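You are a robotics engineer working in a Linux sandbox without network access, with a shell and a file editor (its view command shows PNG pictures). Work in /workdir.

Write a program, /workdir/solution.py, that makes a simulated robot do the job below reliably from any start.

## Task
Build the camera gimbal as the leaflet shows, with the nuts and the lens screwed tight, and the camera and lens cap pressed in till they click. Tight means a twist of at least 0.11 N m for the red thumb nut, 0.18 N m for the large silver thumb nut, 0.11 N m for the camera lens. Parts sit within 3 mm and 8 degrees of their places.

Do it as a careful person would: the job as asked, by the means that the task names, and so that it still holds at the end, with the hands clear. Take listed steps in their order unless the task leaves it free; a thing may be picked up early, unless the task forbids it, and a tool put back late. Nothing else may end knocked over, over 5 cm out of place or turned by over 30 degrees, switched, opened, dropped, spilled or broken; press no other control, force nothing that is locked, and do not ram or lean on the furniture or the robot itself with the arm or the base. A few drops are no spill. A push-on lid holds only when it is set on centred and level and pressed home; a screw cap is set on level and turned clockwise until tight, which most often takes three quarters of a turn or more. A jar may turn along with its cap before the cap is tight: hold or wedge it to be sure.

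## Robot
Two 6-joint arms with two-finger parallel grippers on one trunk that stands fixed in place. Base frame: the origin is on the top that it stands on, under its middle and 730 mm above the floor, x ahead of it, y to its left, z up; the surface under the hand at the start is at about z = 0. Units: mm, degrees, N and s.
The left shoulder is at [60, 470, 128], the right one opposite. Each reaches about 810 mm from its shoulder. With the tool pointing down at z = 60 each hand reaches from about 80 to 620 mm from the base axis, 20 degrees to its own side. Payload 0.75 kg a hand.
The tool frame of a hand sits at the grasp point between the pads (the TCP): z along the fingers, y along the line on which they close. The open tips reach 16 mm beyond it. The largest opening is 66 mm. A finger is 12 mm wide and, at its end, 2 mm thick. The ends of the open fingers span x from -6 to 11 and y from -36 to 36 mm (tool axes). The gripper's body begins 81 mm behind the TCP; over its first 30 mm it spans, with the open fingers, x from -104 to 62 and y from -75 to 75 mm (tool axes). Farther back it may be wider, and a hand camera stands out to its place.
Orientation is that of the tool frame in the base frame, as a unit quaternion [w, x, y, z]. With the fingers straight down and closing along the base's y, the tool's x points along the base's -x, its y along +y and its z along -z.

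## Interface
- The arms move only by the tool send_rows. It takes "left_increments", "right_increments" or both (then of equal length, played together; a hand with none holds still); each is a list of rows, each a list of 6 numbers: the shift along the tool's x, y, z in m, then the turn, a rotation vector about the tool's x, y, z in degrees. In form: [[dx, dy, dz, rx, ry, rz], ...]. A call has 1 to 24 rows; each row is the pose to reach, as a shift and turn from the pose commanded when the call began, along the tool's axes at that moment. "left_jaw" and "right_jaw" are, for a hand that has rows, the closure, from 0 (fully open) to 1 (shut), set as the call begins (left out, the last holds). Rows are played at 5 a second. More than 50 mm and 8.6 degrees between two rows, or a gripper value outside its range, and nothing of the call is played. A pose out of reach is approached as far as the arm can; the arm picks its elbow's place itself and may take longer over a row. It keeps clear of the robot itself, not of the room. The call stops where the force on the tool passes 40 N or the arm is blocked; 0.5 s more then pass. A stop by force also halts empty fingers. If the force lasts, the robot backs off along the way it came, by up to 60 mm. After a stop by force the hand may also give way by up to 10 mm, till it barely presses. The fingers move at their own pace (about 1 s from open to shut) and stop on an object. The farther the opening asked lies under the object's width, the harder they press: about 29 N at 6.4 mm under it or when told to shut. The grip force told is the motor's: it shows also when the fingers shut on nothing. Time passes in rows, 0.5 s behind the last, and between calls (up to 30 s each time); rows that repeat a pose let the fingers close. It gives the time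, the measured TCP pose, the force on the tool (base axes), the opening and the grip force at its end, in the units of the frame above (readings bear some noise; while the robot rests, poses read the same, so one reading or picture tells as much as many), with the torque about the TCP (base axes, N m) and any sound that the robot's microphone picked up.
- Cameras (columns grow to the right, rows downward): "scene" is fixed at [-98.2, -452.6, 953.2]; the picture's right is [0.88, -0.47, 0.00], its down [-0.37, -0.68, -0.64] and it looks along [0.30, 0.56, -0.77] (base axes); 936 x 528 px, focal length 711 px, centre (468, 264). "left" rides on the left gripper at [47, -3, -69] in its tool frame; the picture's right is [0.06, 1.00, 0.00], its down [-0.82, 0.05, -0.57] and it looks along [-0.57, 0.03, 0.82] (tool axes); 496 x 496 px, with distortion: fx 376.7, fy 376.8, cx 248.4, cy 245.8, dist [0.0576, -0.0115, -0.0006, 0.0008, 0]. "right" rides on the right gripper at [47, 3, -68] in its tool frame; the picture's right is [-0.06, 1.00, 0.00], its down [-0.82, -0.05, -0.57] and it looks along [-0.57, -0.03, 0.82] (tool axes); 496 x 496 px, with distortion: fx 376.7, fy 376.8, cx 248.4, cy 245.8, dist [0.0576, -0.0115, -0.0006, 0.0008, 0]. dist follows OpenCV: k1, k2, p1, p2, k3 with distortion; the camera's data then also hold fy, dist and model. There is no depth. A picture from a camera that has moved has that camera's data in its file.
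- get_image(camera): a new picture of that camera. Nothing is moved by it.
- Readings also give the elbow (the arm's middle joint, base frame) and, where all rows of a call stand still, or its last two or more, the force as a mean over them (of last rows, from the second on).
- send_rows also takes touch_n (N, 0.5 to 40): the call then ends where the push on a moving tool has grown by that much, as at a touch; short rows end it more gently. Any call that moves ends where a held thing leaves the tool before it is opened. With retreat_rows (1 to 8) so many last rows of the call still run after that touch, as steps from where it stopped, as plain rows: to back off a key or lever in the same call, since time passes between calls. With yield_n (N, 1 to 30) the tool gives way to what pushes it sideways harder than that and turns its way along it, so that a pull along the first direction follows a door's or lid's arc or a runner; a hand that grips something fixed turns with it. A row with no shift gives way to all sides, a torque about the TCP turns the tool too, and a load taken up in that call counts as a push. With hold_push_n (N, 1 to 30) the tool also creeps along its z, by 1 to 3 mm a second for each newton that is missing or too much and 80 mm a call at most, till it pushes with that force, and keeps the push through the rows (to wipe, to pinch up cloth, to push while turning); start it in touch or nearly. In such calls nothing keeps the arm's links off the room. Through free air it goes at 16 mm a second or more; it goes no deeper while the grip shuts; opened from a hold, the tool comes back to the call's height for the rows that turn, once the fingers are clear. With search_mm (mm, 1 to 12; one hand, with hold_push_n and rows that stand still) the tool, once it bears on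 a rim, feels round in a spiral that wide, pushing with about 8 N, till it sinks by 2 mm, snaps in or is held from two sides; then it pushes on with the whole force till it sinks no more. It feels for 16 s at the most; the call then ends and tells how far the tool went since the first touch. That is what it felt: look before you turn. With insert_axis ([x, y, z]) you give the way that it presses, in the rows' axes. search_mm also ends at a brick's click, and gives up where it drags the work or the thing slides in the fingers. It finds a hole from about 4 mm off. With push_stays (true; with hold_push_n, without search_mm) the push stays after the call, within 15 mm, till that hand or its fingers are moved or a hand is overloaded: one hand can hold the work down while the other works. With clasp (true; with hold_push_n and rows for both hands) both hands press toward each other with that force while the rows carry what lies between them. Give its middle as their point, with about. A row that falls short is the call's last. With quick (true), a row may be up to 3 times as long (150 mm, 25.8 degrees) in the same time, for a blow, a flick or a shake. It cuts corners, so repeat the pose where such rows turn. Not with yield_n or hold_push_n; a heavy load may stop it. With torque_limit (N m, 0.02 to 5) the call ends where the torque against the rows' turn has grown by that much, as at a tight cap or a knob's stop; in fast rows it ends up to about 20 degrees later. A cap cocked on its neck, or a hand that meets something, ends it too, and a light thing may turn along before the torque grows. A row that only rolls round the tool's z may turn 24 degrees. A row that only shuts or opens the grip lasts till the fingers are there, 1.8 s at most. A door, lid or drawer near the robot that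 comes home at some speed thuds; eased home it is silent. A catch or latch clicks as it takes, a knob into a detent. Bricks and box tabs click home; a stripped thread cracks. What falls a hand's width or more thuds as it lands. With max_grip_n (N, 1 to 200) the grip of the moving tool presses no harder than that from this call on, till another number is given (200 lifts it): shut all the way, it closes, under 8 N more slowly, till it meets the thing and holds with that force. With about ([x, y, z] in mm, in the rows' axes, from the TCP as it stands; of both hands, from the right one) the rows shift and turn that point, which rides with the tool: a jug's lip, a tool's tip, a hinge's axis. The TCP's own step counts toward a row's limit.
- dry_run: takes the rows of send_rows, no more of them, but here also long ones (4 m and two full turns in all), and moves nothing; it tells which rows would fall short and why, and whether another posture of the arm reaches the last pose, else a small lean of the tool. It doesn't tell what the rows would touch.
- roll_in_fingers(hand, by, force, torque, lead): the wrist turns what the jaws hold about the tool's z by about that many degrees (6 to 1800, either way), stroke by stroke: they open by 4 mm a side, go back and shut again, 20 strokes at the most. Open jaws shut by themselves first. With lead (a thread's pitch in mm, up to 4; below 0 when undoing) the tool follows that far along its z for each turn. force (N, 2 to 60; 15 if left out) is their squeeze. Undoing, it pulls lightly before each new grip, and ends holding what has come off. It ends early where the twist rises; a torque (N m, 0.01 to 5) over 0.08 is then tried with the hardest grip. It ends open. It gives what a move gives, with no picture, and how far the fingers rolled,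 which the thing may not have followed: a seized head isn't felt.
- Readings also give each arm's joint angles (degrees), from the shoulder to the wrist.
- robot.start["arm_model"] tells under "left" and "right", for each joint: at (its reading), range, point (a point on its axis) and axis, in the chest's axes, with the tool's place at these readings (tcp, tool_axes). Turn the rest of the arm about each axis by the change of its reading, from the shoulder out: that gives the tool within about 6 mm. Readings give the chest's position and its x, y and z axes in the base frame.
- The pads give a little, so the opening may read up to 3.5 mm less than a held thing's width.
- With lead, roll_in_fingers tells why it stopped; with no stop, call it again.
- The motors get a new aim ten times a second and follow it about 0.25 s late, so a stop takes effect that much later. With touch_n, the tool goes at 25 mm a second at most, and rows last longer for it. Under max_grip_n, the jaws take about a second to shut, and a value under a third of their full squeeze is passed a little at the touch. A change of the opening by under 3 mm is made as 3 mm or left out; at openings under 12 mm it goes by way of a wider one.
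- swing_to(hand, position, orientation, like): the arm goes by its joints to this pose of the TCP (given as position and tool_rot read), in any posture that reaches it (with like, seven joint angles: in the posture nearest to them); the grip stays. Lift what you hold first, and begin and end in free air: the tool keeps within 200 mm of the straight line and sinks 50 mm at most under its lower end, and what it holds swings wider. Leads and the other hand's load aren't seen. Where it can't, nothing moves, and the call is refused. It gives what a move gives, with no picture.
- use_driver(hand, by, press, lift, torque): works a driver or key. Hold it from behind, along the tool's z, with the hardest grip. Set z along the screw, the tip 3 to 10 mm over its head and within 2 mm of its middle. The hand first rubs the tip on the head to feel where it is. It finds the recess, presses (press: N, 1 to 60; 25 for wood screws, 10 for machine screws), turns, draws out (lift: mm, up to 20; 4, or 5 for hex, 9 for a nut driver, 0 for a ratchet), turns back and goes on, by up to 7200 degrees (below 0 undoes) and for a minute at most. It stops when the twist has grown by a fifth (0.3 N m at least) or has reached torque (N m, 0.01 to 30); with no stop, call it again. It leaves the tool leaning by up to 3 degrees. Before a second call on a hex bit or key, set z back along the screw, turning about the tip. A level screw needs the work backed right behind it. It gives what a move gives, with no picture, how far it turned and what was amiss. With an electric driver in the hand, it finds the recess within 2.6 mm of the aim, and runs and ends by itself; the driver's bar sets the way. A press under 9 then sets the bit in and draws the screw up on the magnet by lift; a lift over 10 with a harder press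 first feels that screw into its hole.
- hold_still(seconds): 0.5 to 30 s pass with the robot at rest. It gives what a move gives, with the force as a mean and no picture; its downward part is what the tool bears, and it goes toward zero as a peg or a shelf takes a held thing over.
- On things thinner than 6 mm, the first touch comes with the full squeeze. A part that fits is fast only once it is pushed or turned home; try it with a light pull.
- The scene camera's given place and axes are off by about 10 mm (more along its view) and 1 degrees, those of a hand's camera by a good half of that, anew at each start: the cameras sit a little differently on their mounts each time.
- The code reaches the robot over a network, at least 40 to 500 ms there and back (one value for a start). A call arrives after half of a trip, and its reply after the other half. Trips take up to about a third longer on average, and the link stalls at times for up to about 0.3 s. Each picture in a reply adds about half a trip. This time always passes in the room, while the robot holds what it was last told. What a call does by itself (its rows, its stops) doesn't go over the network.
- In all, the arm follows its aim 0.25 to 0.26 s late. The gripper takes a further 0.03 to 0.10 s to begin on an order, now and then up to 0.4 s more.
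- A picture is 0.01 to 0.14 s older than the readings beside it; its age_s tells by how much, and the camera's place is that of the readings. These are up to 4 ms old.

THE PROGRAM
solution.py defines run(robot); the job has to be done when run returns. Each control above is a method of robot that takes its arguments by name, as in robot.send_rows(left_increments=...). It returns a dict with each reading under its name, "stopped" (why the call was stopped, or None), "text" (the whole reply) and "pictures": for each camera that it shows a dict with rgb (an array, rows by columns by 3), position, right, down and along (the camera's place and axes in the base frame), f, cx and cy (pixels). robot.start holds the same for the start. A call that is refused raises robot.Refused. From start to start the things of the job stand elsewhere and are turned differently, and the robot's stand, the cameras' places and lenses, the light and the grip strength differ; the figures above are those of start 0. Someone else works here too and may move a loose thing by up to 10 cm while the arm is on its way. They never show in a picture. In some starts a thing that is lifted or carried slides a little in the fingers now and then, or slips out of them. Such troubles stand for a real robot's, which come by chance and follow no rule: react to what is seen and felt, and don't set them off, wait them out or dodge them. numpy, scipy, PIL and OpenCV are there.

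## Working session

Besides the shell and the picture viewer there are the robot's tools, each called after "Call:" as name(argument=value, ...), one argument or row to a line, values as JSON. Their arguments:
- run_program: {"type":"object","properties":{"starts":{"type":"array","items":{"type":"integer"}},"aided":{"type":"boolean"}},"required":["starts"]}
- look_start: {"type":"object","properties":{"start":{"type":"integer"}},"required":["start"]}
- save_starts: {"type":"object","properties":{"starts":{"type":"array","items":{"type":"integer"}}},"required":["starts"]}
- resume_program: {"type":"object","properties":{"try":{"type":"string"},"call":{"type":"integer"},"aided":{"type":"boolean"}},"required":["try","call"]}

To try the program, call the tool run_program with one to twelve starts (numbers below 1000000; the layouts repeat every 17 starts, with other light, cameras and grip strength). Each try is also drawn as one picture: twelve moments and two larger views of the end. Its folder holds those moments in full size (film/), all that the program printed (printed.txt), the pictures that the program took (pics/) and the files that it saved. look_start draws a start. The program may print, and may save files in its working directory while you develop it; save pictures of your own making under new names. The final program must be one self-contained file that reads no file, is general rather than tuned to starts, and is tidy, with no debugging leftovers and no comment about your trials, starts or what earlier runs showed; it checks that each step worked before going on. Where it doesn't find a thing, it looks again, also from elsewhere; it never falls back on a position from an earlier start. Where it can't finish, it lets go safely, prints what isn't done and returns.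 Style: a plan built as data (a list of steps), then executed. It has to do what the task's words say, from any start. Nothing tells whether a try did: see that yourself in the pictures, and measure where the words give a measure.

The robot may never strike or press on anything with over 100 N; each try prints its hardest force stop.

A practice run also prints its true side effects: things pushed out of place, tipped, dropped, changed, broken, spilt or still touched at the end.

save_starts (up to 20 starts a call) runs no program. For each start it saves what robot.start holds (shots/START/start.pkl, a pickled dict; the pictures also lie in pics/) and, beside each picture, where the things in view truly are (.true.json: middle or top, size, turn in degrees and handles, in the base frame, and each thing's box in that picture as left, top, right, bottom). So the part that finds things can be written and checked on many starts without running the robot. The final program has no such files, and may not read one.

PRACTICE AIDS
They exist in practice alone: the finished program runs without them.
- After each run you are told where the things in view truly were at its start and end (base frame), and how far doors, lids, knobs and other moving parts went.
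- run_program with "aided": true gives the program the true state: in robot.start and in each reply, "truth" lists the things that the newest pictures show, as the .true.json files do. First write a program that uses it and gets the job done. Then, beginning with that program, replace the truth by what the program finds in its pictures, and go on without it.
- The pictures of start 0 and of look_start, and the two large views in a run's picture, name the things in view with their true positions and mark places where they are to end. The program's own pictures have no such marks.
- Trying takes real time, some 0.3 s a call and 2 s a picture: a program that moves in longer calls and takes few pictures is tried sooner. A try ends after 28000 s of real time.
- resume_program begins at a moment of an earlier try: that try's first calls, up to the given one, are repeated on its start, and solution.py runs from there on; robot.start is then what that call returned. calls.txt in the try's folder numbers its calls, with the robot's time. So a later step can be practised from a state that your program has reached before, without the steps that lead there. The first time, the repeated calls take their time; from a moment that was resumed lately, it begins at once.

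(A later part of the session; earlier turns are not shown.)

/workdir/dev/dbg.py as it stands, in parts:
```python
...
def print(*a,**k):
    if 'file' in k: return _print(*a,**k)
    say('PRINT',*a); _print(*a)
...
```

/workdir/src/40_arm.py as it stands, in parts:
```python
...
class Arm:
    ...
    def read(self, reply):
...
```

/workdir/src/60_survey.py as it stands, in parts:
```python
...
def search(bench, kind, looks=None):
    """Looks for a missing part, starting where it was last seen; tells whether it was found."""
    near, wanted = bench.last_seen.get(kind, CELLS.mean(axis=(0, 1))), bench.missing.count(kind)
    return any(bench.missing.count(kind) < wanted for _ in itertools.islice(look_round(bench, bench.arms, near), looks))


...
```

```bash
cd /workdir && cat > dev/t44.py <<'E'
import re,glob,numpy as np,collections
D=collections.defaultdict(list)
for f in sorted(glob.glob('runs/04[4-8]*/log.txt')+glob.glob('runs/05*/log.txt')):
    L=open(f).read().split('\n'); first=False
    for i,l in enumerate(L):
        if ' picked ' in l: first=True
        m=re.search(r'HOLD (.*) q ([\d.]+) \[(.*?)\] w [\d.]+ est \[(.*?)\] true (.*)',l)
        if m and first:
            first=False
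            q2=re.search(r'q (-?[\d.]+)',L[i+1]); t=re.match(r'\[\(\[(.*?)\]',m[5])
            d=[float(x) for x in m[3].split()]; est=[float(x) for x in m[4].split()]
            tz=est[2]-float(t[1].split(',')[2]) if t else np.nan
            D[m[1]].append((f[5:16],float(m[2]),float(q2[1]),d[2],d[4],tz))
for k,v in D.items():
    a=np.array([x[1:] for x in v]); gap=a[:,0]-a[:,1]
    print(k,len(v),'q %.2f'%a[:,1].mean(),'gap pct',np.percentile(gap,[50,90]).round(2),'dz pct',np.percentile(a[:,2],[5,50,90]).round(1),'tz',np.nanpercentile(a[:,4],[5,50,90]).round(1) if not np.isnan(a[:,4]).all() else '')
    for x in v:
        if x[1]-x[2]>0.05 or abs(x[3])>2.6 or abs(x[5])>2.2: print('    ',x[0],'q %.2f/%.2f dz %.1f ry %.1f true dz %.1f'%x[1:])
E
python3 dev/t44.py
```

```text
blue damper 89 q 0.72 gap pct [0.01 0.04] dz pct [-0.4  0.6  1.3] tz [-0.9 -0.3  0.3]
     044_start20 q 0.77/0.72 dz 1.8 ry 1.7 true dz 0.4
     046_start23 q 0.72/0.66 dz -0.5 ry 3.1 true dz 0.5
     046_start26 q 0.60/0.37 dz 5.9 ry -4.2 true dz 79.0
     046_start27 q 0.73/0.67 dz 1.3 ry 2.0 true dz 0.1
     048_start47 q 0.74/0.69 dz 1.9 ry 1.1 true dz 0.2
floating plate 21 q 0.65 gap pct [0.02 0.09] dz pct [0.  0.3 0.8] tz [0.  0.5 1.1]
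     044_start20 q 0.74/0.65 dz 0.8 ry -0.2 true dz 0.3
     046_start22 q 0.66/0.61 dz 0.6 ry 0.1 true dz 0.5
     046_start25 q 0.69/0.57 dz 0.9 ry 0.4 true dz 1.1
     046_start27 q 0.67/0.62 dz 0.8 ry -0.1 true dz 0.4
     048_start41 q 0.75/0.70 dz 0.7 ry -0.1 true dz 0.3
     048_start50 q 0.67/0.61 dz 0.4 ry -0.4 true dz 0.8
     051_start60 q 0.71/0.36 dz 1.9 ry -0.4 true dz 1.7
white damper 82 q 0.61 gap pct [0.01 0.03] dz pct [-0.9  0.4  1.5] tz [-1.  -0.2  0.4]
     044_start19 q 0.50/0.43 dz 4.6 ry 3.5 true dz -0.3
     044_start20 q 0.57/0.56 dz 2.9 ry 2.2 true dz -0.8
     047_start28 q 0.60/0.09 dz -4.0 ry -2.0 true dz -4.5
     048_start45 q 0.65/0.60 dz 0.3 ry -3.8 true dz 0.5
     048_start48 q 0.55/0.54 dz 3.3 ry 2.7 true dz -0.3
red thumb nut 84 q 0.64 gap pct [0.02 0.05] dz pct [1.5 2.6 3.4] tz [-0.8 -0.1  0.5]
     044_start19 q 0.63/0.58 dz 3.3 ry -1.1 true dz -0.6
     044_start19 q 0.69/0.65 dz 3.2 ry -1.2 true dz -0.2
     044_start19 q 0.67/0.66 dz 3.1 ry -1.0 true dz -0.1
     044_start20 q 0.75/0.71 dz 3.5 ry -1.2 true dz 0.0
     044_start20 q 0.74/0.69 dz 3.2 ry -1.1 true dz -0.9
     044_start20 q 0.75/0.72 dz 3.4 ry -1.6 true dz -0.5
     046_start22 q 0.68/0.66 dz 2.7 ry -1.1 true dz -0.1
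     046_start23 q 0.67/0.61 dz 1.3 ry -1.5 true dz -0.3
     046_start25 q 0.75/0.69 dz 4.2 ry -1.3 true dz 0.8
     046_start25 q 0.72/0.68 dz 3.4 ry -0.4 true dz 0.8
     046_start25 q 0.74/0.71 dz 3.1 ry -1.0 true dz -0.5
     046_start27 q 0.61/0.57 dz 2.8 ry -0.7 true dz 0.0
     046_start27 q 0.69/0.66 dz 3.1 ry -0.8 true dz 0.7
     046_start27 q 0.70/0.67 dz 2.8 ry -0.2 true dz -0.2
     047_start29 q 0.63/0.60 dz 3.3 ry -0.4 true dz -0.6
     047_start29 q 0.60/0.56 dz 3.4 ry -1.2 true dz 0.1
     047_start29 q 0.65/0.62 dz 2.7 ry -0.8 true dz 0.4
     048_start34 q 0.58/0.56 dz 3.7 ry -2.4 true dz -0.5
     048_start34 q 0.61/0.58 dz 3.2 ry -2.5 true dz -0.1
     048_start34 q 0.65/0.64 dz 3.1 ry -1.6 true dz -0.8
     048_start34 q 0.67/0.66 dz 3.4 ry -1.5 true dz -0.1
     048_start41 q 0.68/0.64 dz 2.9 ry -1.3 true dz 0.5
     048_start41 q 0.71/0.69 dz 3.0 ry -1.5 true dz 0.2
     048_start41 q 0.75/0.71 dz 2.7 ry -1.2 true dz -0.5
     048_start43 q 0.66/0.62 dz 2.7 ry -1.0 true dz -0.2
     048_start43 q 0.78/0.73 dz 3.3 ry -3.2 true dz 0.0
     048_start43 q 0.49/0.44 dz 3.2 ry -0.5 true dz -0.6
     048_start45 q 0.59/0.39 dz 4.7 ry -0.6 true dz 2.2
     048_start46 q 0.69/0.68 dz 3.2 ry -1.2 true dz -0.1
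     048_start46 q 0.67/0.62 dz 2.6 ry -0.4 true dz -0.2
     048_start46 q 0.72/0.68 dz 3.0 ry -1.2 true dz -0.5
     048_start47 q 0.76/0.73 dz 3.4 ry -1.2 true dz -0.1
     048_start47 q 0.59/0.55 dz 3.0 ry -0.6 true dz -0.5
     048_start47 q 0.67/0.61 dz 3.9 ry -2.3 true dz 0.3
     048_start48 q 0.66/0.61 dz 2.1 ry -1.3 true dz 0.1
     048_start50 q 0.65/0.61 dz 2.8 ry -1.3 true dz 0.2
     051_start60 q 0.77/0.74 dz 2.9 ry -1.5 true dz -0.6
     051_start60 q 0.79/0.75 dz 3.0 ry -1.2 true dz 0.0
     051_start60 q 0.79/0.58 dz 6.1 ry -1.1 true dz 3.2
     051_start60 q 0.78/0.70 dz 4.7 ry -1.3 true dz 1.5
pan motor 19 q 0.74 gap pct [0.08 0.16] dz pct [0.8 1.5 3. ] tz [-1.  -0.1  0.4]
     044_start19 q 0.79/0.72 dz 1.3 ry -0.6 true dz 0.1
     044_start20 q 0.83/0.70 dz 2.9 ry -2.0 true dz -0.1
     044_start21 q 0.88/0.74 dz 3.1 ry -3.8 true dz -0.2
     046_start22 q 0.80/0.70 dz 1.4 ry -0.7 true dz 0.3
     046_start27 q 0.80/0.71 dz 1.4 ry -0.7 true dz 0.4
     047_start29 q 0.87/0.79 dz 1.7 ry -1.1 true dz -0.5
     048_start34 q 0.85/0.76 dz 2.0 ry -1.3 true dz -0.1
     048_start41 q 0.82/0.74 dz 1.4 ry -0.6 true dz -0.1
     048_start45 q 0.84/0.77 dz 2.0 ry -1.7 true dz 0.5
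     048_start47 q 0.81/0.56 dz 3.4 ry -3.7 true dz -0.7
     048_start48 q 0.83/0.59 dz 2.8 ry -3.4 true dz 0.3
     048_start49 q 0.80/0.73 dz 1.0 ry -0.6 true dz 0.0
     048_start50 q 0.76/0.69 dz 3.0 ry -3.4 true dz -0.1
     051_start60 q 0.91/0.82 dz 2.5 ry -2.1 true dz 0.1
yoke 17 q 0.66 gap pct [0.02 0.04] dz pct [0.5 1.  1.2] tz [-0.5  0.2  0.8]
     048_start50 q 0.62/0.55 dz 3.3 ry 0.1 true dz 1.3
silver thumb nut 17 q 0.55 gap pct [0.05 0.08] dz pct [0.9 1.7 2. ] tz [-0.6  0.1  0.4]
     046_start22 q 0.60/0.51 dz 1.9 ry -0.7 true dz nan
     046_start23 q 0.62/0.56 dz 1.4 ry -1.7 true dz 0.6
     046_start27 q 0.57/0.49 dz 1.9 ry -1.0 true dz nan
     048_start34 q 0.63/0.55 dz 2.5 ry -1.4 true dz nan
     048_start45 q 0.55/0.50 dz 1.5 ry -1.2 true dz nan
     048_start46 q 0.69/0.59 dz 1.9 ry -1.3 true dz nan
     051_start60 q 0.71/0.65 dz 1.7 ry -0.3 true dz nan
camera 19 q 0.58 gap pct [0.08 0.21] dz pct [0.4 0.9 1.5] tz [-0.5 -0.2  0.4]
     044_start18 q 0.71/0.62 dz 0.7 ry -0.4 true dz nan
     044_start19 q 0.66/0.58 dz 0.9 ry -0.1 true dz nan
     044_start20 q 0.67/0.59 dz 0.9 ry -0.1 true dz nan
     046_start22 q 0.65/0.51 dz 1.0 ry -0.4 true dz nan
     046_start25 q 0.72/0.61 dz 0.9 ry -0.3 true dz -0.2
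     046_start27 q 0.66/0.52 dz 1.1 ry -0.1 true dz nan
     048_start34 q 0.68/0.59 dz 1.1 ry -0.5 true dz nan
     048_start41 q 0.72/0.64 dz 1.0 ry -0.0 true dz nan
     048_start45 q 0.68/0.20 dz 3.3 ry -0.2 true dz nan
     048_start46 q 0.68/0.56 dz 1.0 ry -0.1 true dz nan
     048_start47 q 0.70/0.63 dz 0.9 ry -0.2 true dz -0.5
     048_start50 q 0.68/0.20 dz 6.9 ry 0.8 true dz nan
lens 17 q 0.40 gap pct [0.05 0.08] dz pct [-0.1  0.6  1.8] tz 
     044_start19 q 0.42/0.34 dz 0.6 ry -5.8 true dz nan
     044_start20 q 0.43/0.34 dz 0.6 ry -5.9 true dz nan
     046_start22 q 0.47/0.39 dz 0.1 ry -4.9 true dz nan
     046_start23 q 0.51/0.40 dz 2.6 ry -12.8 true dz nan
     046_start27 q 0.42/0.36 dz 1.7 ry -0.8 true dz nan
     048_start46 q 0.46/0.38 dz 0.4 ry -5.0 true dz nan
     048_start48 q 0.48/0.41 dz -0.3 ry -5.2 true dz nan
     048_start50 q 0.39/0.31 dz 0.0 ry -5.9 true dz nan
lens cap 17 q 0.80 gap pct [0.   0.09] dz pct [-1.3 -0.7  2.7] tz 
     044_start19 q 0.90/0.84 dz 2.1 ry -15.2 true dz nan
     044_start20 q 0.91/0.83 dz 2.2 ry -15.9 true dz nan
     046_start22 q 0.88/0.80 dz 1.4 ry -12.5 true dz nan
     046_start25 q 0.83/0.77 dz 2.5 ry -14.6 true dz nan
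     046_start27 q 0.86/0.82 dz 2.7 ry -14.6 true dz nan
     048_start49 q 0.88/0.78 dz 2.6 ry -16.4 true dz nan
     048_start50 q 0.90/0.58 dz 6.4 ry -17.0 true dz nan
     051_start60 q 0.90/0.83 dz 2.7 ry -15.4 true dz nan
```

```bash
cd /workdir && ls && wc -l src/*.py && cat dev/mk.sh && cat src/00_head.py src/10_geom.py src/20_shapes.py
```

```text
__pycache__
dev
pics
runs
shots
solution.py
src
start0
view
   16 src/00_head.py
  114 src/10_geom.py
  247 src/20_shapes.py
  217 src/30_vision.py
  237 src/40_arm.py
  161 src/50_bench.py
  315 src/60_survey.py
  287 src/70_handling.py
  215 src/80_mounting.py
   85 src/90_plan.py
 1894 total
#!/bin/bash
# usage: dev/mk.sh extra dev files...   (no arguments: the final program)
cd /workdir; cat src/*.py "$@" > solution.py; python3 -m py_compile solution.py
"""Builds the camera gimbal of the leaflet."""

import contextlib
import copy
import itertools
import math
from collections import namedtuple
from functools import cached_property

import cv2
import numpy as np
from scipy.ndimage import binary_erosion, binary_opening, distance_transform_edt, gaussian_filter1d
from scipy.optimize import least_squares
from scipy.spatial import ConvexHull
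from scipy.spatial.transform import Rotation

# ---------------------------------------------------------------- geometry
# Millimetres and degrees throughout; a pose is a 4x4 matrix.

def turn(vector):
    """Rotation matrix of a rotation vector."""
    return cv2.Rodrigues(np.radians(np.asarray(vector, float)))[0]


def turn_vector(rotation):
    return Rotation.from_matrix(rotation).as_rotvec(degrees=True)


def rot_y(angle):
    c, s = math.cos(math.radians(angle)), math.sin(math.radians(angle))
    return np.array([[c, 0, s], [0, 1, 0], [-s, 0, c]])


def rot_z(angle):
    c, s = math.cos(math.radians(angle)), math.sin(math.radians(angle))
    return np.array([[c, -s, 0], [s, c, 0], [0, 0, 1]])


def pose(position=(0, 0, 0), rotation=np.eye(3)):
    result = np.eye(4)
    result[:3, :3], result[:3, 3] = rotation, position
    return result


def inverse(frame):
    return pose(-frame[:3, :3].T @ frame[:3, 3], frame[:3, :3].T)


def apply(frame, points):
    return np.asarray(points, float) @ frame[:3, :3].T + frame[:3, 3]


def nudge(step):
    """Pose of a shift followed by a rotation vector."""
    return pose(step[:3], turn(step[3:]))


def difference(a, b):
    """The step that leads from pose a to pose b, along a's axes."""
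    between = inverse(a) @ b
    return np.r_[between[:3, 3], turn_vector(between[:3, :3])]


def unwound(steps):
    """The same steps, with turns that go on smoothly beyond half a turn."""
    last = np.zeros(3)
    for step in steps:
        turns = step[3:], step[3:] * (1 - 360 / max(np.linalg.norm(step[3:]), 1))
        last = min(turns, key=lambda each: np.linalg.norm(each - last))
        yield np.r_[step[:3], last]


def raised(frame, height):
    return pose((0, 0, height)) @ frame


def yaw_of(frame):
    return math.degrees(math.atan2(frame[1, 0], frame[0, 0]))


def standing(frame, level=0.0):
    return pose((*frame[:2, 3], level), rot_z(yaw_of(frame)))


def distances(points, centre):
    """How far points lie from a centre, seen from above."""
    return np.linalg.norm((points - centre)[..., :2], axis=-1)


def nearest_rotation(matrix):
    u, _, v = np.linalg.svd(matrix)
    return u @ v


def tool_rotation(yaw, lean=0.0):
    """Fingers down, the hand camera looking toward yaw; lean swings the tips that way too."""
    return rot_z(yaw) @ rot_y(180 - lean)


# ---------------------------------------------------------------- kinematics

UPPER_ARM = np.array([60.0, 0.0, 300.0])
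FOREARM = 300.0
HAND = 199.8


def forward(joints, shoulder):
    upper = rot_z(joints[0]) @ rot_y(joints[1])
    fore = upper @ rot_y(joints[2])
    tool = fore @ rot_z(joints[3]) @ rot_y(joints[4]) @ rot_z(joints[5])
    return pose(shoulder + upper @ UPPER_ARM + FOREARM * fore[:, 2] + HAND * tool[:, 2], tool)


def wrist_of(tool):
    return tool[:3, 3] - HAND * tool[:3, 2]


def joints_for(tool, shoulder):
    """Elbow-up joint angles of a tool pose; a stretched arm where it is out of reach."""
    wrist = wrist_of(tool) - shoulder
    span, upper = np.linalg.norm(wrist), np.linalg.norm(UPPER_ARM)
    crank = math.atan2(UPPER_ARM[0], UPPER_ARM[2])
    at_shoulder = math.acos(min(1.0, (upper**2 + span**2 - FOREARM**2) / (2 * upper * span)))
    at_elbow = math.acos(max(-1.0, (upper**2 + FOREARM**2 - span**2) / (2 * upper * FOREARM)))
    arm = np.degrees([math.atan2(wrist[1], wrist[0]),
                      math.atan2(math.hypot(*wrist[:2]), wrist[2]) - at_shoulder - crank,
                      math.pi - at_elbow + crank])
    rest = (rot_z(arm[0]) @ rot_y(arm[1] + arm[2])).T @ tool[:3, :3]
    return np.r_[arm, np.degrees([math.atan2(rest[1, 2], rest[0, 2]), math.acos(min(1.0, rest[2, 2])),
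                                  math.atan2(rest[2, 1], -rest[2, 0])])]


# ---------------------------------------------------------------- shapes

BOTH = (1, -1)


class Solid:
    """A convex body: its corners, its face planes and samples along its edges."""

    flat = False

    def __init__(self, corners, spacing=2.0):
        hull = ConvexHull(corners)
        self.corners = corners[hull.vertices]
        self.planes = np.unique(hull.equations.round(6), axis=0)
        face, k = np.nonzero(hull.neighbors > np.arange(len(hull.neighbors))[:, None])
        sides = np.stack([hull.equations[face], hull.equations[hull.neighbors[face, k]]], axis=1)
        bend = (sides[:, 0, :3] * sides[:, 1, :3]).sum(axis=1)
        start = corners[hull.simplices[face, (k + 1) % 3]]
        along = corners[hull.simplices[face, (k + 2) % 3]] - start
        length = np.linalg.norm(along, axis=1)
        counts = np.maximum(1, np.round(length / spacing)).astype(int) * ((bend < 0.9999) & (length > 0.3))
        edge = np.repeat(np.arange(len(counts)), counts)
        share = np.concatenate([(np.arange(n) + 0.5) / n for n in counts if n])
        self.samples = start[edge] + share[:, None] * along[edge]
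        self.tangents = along[edge] / length[edge, None]
        self.sides, self.sharp = sides[edge], bend[edge] < 0.6

    def moved(self, frame):
        other, back = copy.copy(self), inverse(frame)
        other.corners, other.samples = apply(frame, self.corners), apply(frame, self.samples)
        other.tangents = self.tangents @ frame[:3, :3].T
        other.planes, other.sides = self.planes @ back, self.sides @ back
        return other

    def outline(self, eye):
        """Which edge samples lie on the silhouette or on a crease that faces the eye."""
        front = self.sides[..., :3] @ eye + self.sides[..., 3] > 0
        return (front[:, 0] != front[:, 1]) | (front[:, 0] & self.sharp)

    def distance(self, points):
        """How far points lie outside, at least."""
        return (points @ self.planes[:, :3].T + self.planes[:, 3]).max(axis=1)

    def hides(self, points, eye, margin):
        near = points @ self.planes[:, :3].T + self.planes[:, 3] - margin
        far = self.planes[:, :3] @ eye + self.planes[:, 3] - margin
        with np.errstate(divide="ignore", invalid="ignore"):
            crossing = near / (near - far)
        enters = np.where(far < near, crossing, 0).max(axis=1).clip(0, None)
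        return enters < np.where(far > near, crossing, 1).min(axis=1).clip(None, 1)


def moved(solids, frame):
    return [solid.moved(frame) for solid in solids]


def corners_of(x, y, z):
    return np.array(list(itertools.product(x, y, z)), float)


def box(x, y, z):
    return Solid(corners_of(x, y, z))


def plate(x, y, z):
    """A box so thin that its creases can't be told from its silhouette."""
    solid = box(x, y, z)
    solid.sharp[:], solid.flat = False, True
    return solid


def lathe(profile, at=(0, 0), facets=32):
    """A round body from its (radius, height) profile."""
    angles = np.arange(facets) * 2 * np.pi / facets
    return Solid(np.array([(at[0] + radius * math.cos(a), at[1] + radius * math.sin(a), z)
                           for radius, z in profile for a in angles]))


def disc(radius, z, at=(0, 0)):
    """A hole or a glass, as it shows in a top face."""
    return lathe([(radius, z), (radius, z + 0.02)], at, 20)


def ring(radius, height, bore, bore_below):
    return [lathe([(radius, 0), (radius, height)]), disc(bore, height), disc(bore_below, -0.02)]


def nut(radius, height, bore, collar):
    return [lathe([(radius, 3.3), (radius, height)]), lathe([(collar, 0), (collar, 3.3)]),
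            disc(bore, height), disc(bore, -0.02)]


def damper(height, belt, bore):
    return [lathe([(7.55, 0), (9.2, belt), (9.2, height - belt), (7.55, height)]),
            disc(bore, height), disc(bore, -0.02)]


# Where the fingertips take a part: their middle, the width between them and the hand's
# yaws (None: any), all in the part's frame, and the squeeze in N.
Grip = namedtuple("Grip", "tips width yaws force")
FULL_SQUEEZE = 200


class Kind:
    """A kind of part, standing on its foot at the origin.

    tint is its mean colour against the mat's, period the turn about z after which it looks the
    same (0: round), and face what of it stands out from the mat, if the rest is a mirror. It can
    be fitted when held by one of its grips; the spare ones serve only to move it.
    """

    def __init__(self, name, tint, period, grips, solids, face=None, spare=()):
        self.name, self.tint, self.period, self.grips, self.solids = name, tint, period, grips, solids
        self.face, self.spare = face or solids, list(spare)
        self.upright, self.postures, self.twin, self.clarity, self.askew = self, [self], None, 1.0, False
        self.hull = Solid(np.concatenate([solid.corners for solid in solids]))
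        self.height, self.radius = self.hull.corners[:, 2].max(), np.hypot(*self.hull.corners[:, :2].T).max()
        points = np.concatenate([solid.samples for solid in solids])
        self.cloud = points[np.unique(np.round(points / 4), axis=0, return_index=True)[1]]


STUDS = [(46 * a, 36 * b) for a in BOTH for b in BOTH]
DIAGONAL = math.degrees(math.atan2(36, 46))


def stud(at, foot):
    return lathe([(2.5, foot), (2.5, 46.4), (2, 47)], at, 12)


BASE = Kind("mounting plate", (0.26, 0.18, -0.7), 180,
            [Grip((x, y, 20), 5, [DIAGONAL * np.sign(x * y) + 90 * s for s in BOTH], 29) for x, y in STUDS],
            [plate((-62, 62), (-50, 50), (0, 6))] + [stud(at, 6) for at in STUDS])
BLUE = Kind("blue damper", (-0.35, 0.62, -0.75), 0, [Grip((0, 0, 3), 18.4, None, 14)], damper(16, 5, 3.2))
WHITE = Kind("white damper", (0.28, 0.07, 0), 0, [Grip((0, 0, 2.5), 18.4, None, 14)], damper(12, 3.5, 3))
FLOAT = Kind("floating plate", (0.3, 0.15, -0.95), 180, [Grip((0, 0, 12), 15, [90, 270], 29)],
             [plate((-56, 56), (-46, 46), (0, 4)), lathe([(7.5, 4), (7.5, 23.5)]), box((-5, 5), (-5, 5), (23.5, 29.5)),
              lathe([(4, 29.5), (4, 39), (3, 40)], facets=16)] + [disc(3.1, 4, at) for at in STUDS],
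             spare=[Grip((0, 0, 12), 15, None, 29)])
RED = Kind("red thumb nut", (1.05, 0, -0.95), 0, [Grip((0, 0, 2.5), 20, None, FULL_SQUEEZE)], nut(10, 12, 2.8, 5.8))
MOTOR = Kind("pan motor", (0.48, -0.66, -0.35), 0, [Grip((0, 0, 6), 42, None, 29)], ring(21, 20, 7.8, 7.8))
YOKE = Kind("yoke", (0.12, 0.33, -0.75), 180, [Grip((43 * a, 0, 34), 10, [90, 270], 29) for a in BOTH],
            [box((-48, 48), (-14, 14), (0, 6)), box((-5.3, 5.3), (-5.3, 5.3), (6, 6.02))]
            + [box((38 * a, 48 * a), (-14, 14), (6, 50)) for a in BOTH]
            + [box((38 * a, 48 * a), (8.5 * b, 14 * b), (50, 66)) for a in BOTH for b in BOTH],
            spare=[Grip((0, 0, 2), 28, [0, 180], 29)])
SILVER = Kind("silver thumb nut", (0.26, 0.13, -0.05), 0, [Grip((0, 0, 2.5), 26, None, FULL_SQUEEZE)],
              nut(13, 13, 4.3, 7.8), [lathe([(13, 10), (13, 13)])])
CAMERA = Kind("camera", (0.28, 0.12, -0.25), 180, [Grip((0, 0, 18), 44, [0, 180], 29)],
              [Solid(np.r_[corners_of((-28, 28), (-20.5, 20.5), (1.5, 36.5)),
                           corners_of((-26.5, 26.5), (-22, 22), (1.5, 36.5)),
                           corners_of((-26.5, 26.5), (-20.5, 20.5), (0, 38))]),
               lathe([(12, 38), (12, 42.8), (10.8, 44)]), disc(9.3, 44)]
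              + [box((28 * a, 48 * a), (-8, 8), (20, 36)) for a in BOTH],
              spare=[Grip((0, 0, 39.5), 24, None, 29)])
LENS = Kind("lens", (0.18, 0.18, -1.15), 0, [Grip((0, 0, 11), 36, None, 29)], ring(18, 30, 14.7, 12.4))
CAP = Kind("lens cap", (0.82, -0.55, -0.3), 0, [Grip((0, 0, 2.5), 42.8, None, 25)],
           [lathe([(21.4, 0), (21.4, 10)]), disc(18.5, -0.02)])
KIT = {BASE: 1, BLUE: 4, FLOAT: 1, WHITE: 4, RED: 4, MOTOR: 1, YOKE: 1, SILVER: 1, CAMERA: 1, LENS: 1, CAP: 1}

TURNING_LEAN = 42


def laid_down(kind, rotation):
    """The pose in which a part that is turned so rests on the table at the origin."""
    corners = kind.hull.corners @ rotation.T
    return pose(-(corners.min(axis=0) + corners.max(axis=0) * [1, 1, 0]) / [2, 2, 1], rotation)


def toppled(kind, period, grips, tint=None, yaw=0):
    """Adds the posture that a kind has when it has fallen over toward x.

    The hand undoes that fall by changing its lean; tumble is the frame that then gets put on the table.
    """
    rotation = rot_y(90) @ rot_z(yaw)
    spare = [grip._replace(yaws=[180]) for grip in grips if period == 360]
    other = Kind(kind.name, tint or kind.tint, period, grips, moved(kind.solids, laid_down(kind, rotation)), spare=spare)
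    other.upright, other.righted, other.clarity = kind.upright, kind, 0.73 if period else 1.0
    other.tumble = inverse(laid_down(other, rotation.T @ rot_y(90 - 2 * TURNING_LEAN)))
    kind.upright.postures.append(other)
    return other


def on_its_side(kind, period):
    grip = kind.grips[0]
    return toppled(kind, period, [grip._replace(tips=(0, 0, kind.radius - 4.5), yaws=list(range(0, 360, period)))])


def one_way(kind, tint_below=None):
    """Adds the postures of a round part whose ends differ; a posture's twin has the ends swapped."""
    side = on_its_side(kind, 360)
    kind.twin = toppled(side, 0, kind.grips, tint_below)
    kind.twin.twin, side.twin = kind, side


def propped(kind):
    """Adds the posture of a part that has fallen onto some small thing, and that stands again once it is moved."""
    other = Kind(kind.name, kind.tint, kind.period, [], kind.solids, spare=kind.grips + kind.spare)
    other.upright, other.askew, other.clarity = kind, True, 1.25
    kind.postures.append(other)


for broad in (BASE, FLOAT, MOTOR, YOKE, CAMERA, CAP):
    propped(broad)
on_its_side(BLUE, 180)
on_its_side(WHITE, 180)
one_way(RED)
one_way(SILVER)
one_way(MOTOR, (0.3, 0.05, 0))
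one_way(LENS, (0.28, 0.11, -1.5))
one_way(CAP)
toppled(YOKE, 360, [Grip((-5, 43 * a, 9.5), 10, [0], 29) for a in BOTH], yaw=90)
toppled(CAMERA, 360, [Grip((-12, 0, 31), 56, [0], 29)], yaw=90)

# The hand, in the tool frame.
TIPS = np.array([3.1, 0.0, 16.1])
FULL_OPENING = 66.0
FINGER = np.array([[-1.8, 0, 16.1], [8.1, 0, 16.1], [8.1, 1.7, 16.1], [-1.8, 1.7, 16.1],
                   [-33.4, 8.7, -70], [25, 8.7, -70], [25, 40, -70], [-33.4, 40, -70]])
FINGERS = [Solid(FINGER * [1, side, 1]) for side in BOTH]
FINGER_EDGES = np.array([[[-18.7, 4.65, -30], [-1.8, 0, 16.1]], [[-1.8, 0, 16.1], [8.1, 0, 16.1]],
                         [[8.1, 1.7, 16.1], [14.2, 15.6, -15]]])
HOUSING = [box((-104, 62), (-75, 75), (-200, -81)), box((28, 75), (-26, 26), (-110, -55))]


def fingers(opening):
    return [finger.moved(pose((0, side * opening / 2, 0))) for finger, side in zip(FINGERS, BOTH)]


class Part:
    """A part and where it is."""

    def __init__(self, kind, frame):
        self.kind, self.frame = kind, frame

    @property
    def middle(self):
        return apply(self.frame, (0, 0, self.kind.height / 2))

    def solids(self):
        return moved(self.kind.solids, self.frame)

    def overlaps(self, other):
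        return abs(self.frame[2, 3] - other.frame[2, 3]) < 3 and any(
            a.kind.hull.distance(apply(inverse(a.frame) @ b.frame, [(0, 0, 2)]))[0] < 3
            for a, b in ((self, other), (other, self)))
```

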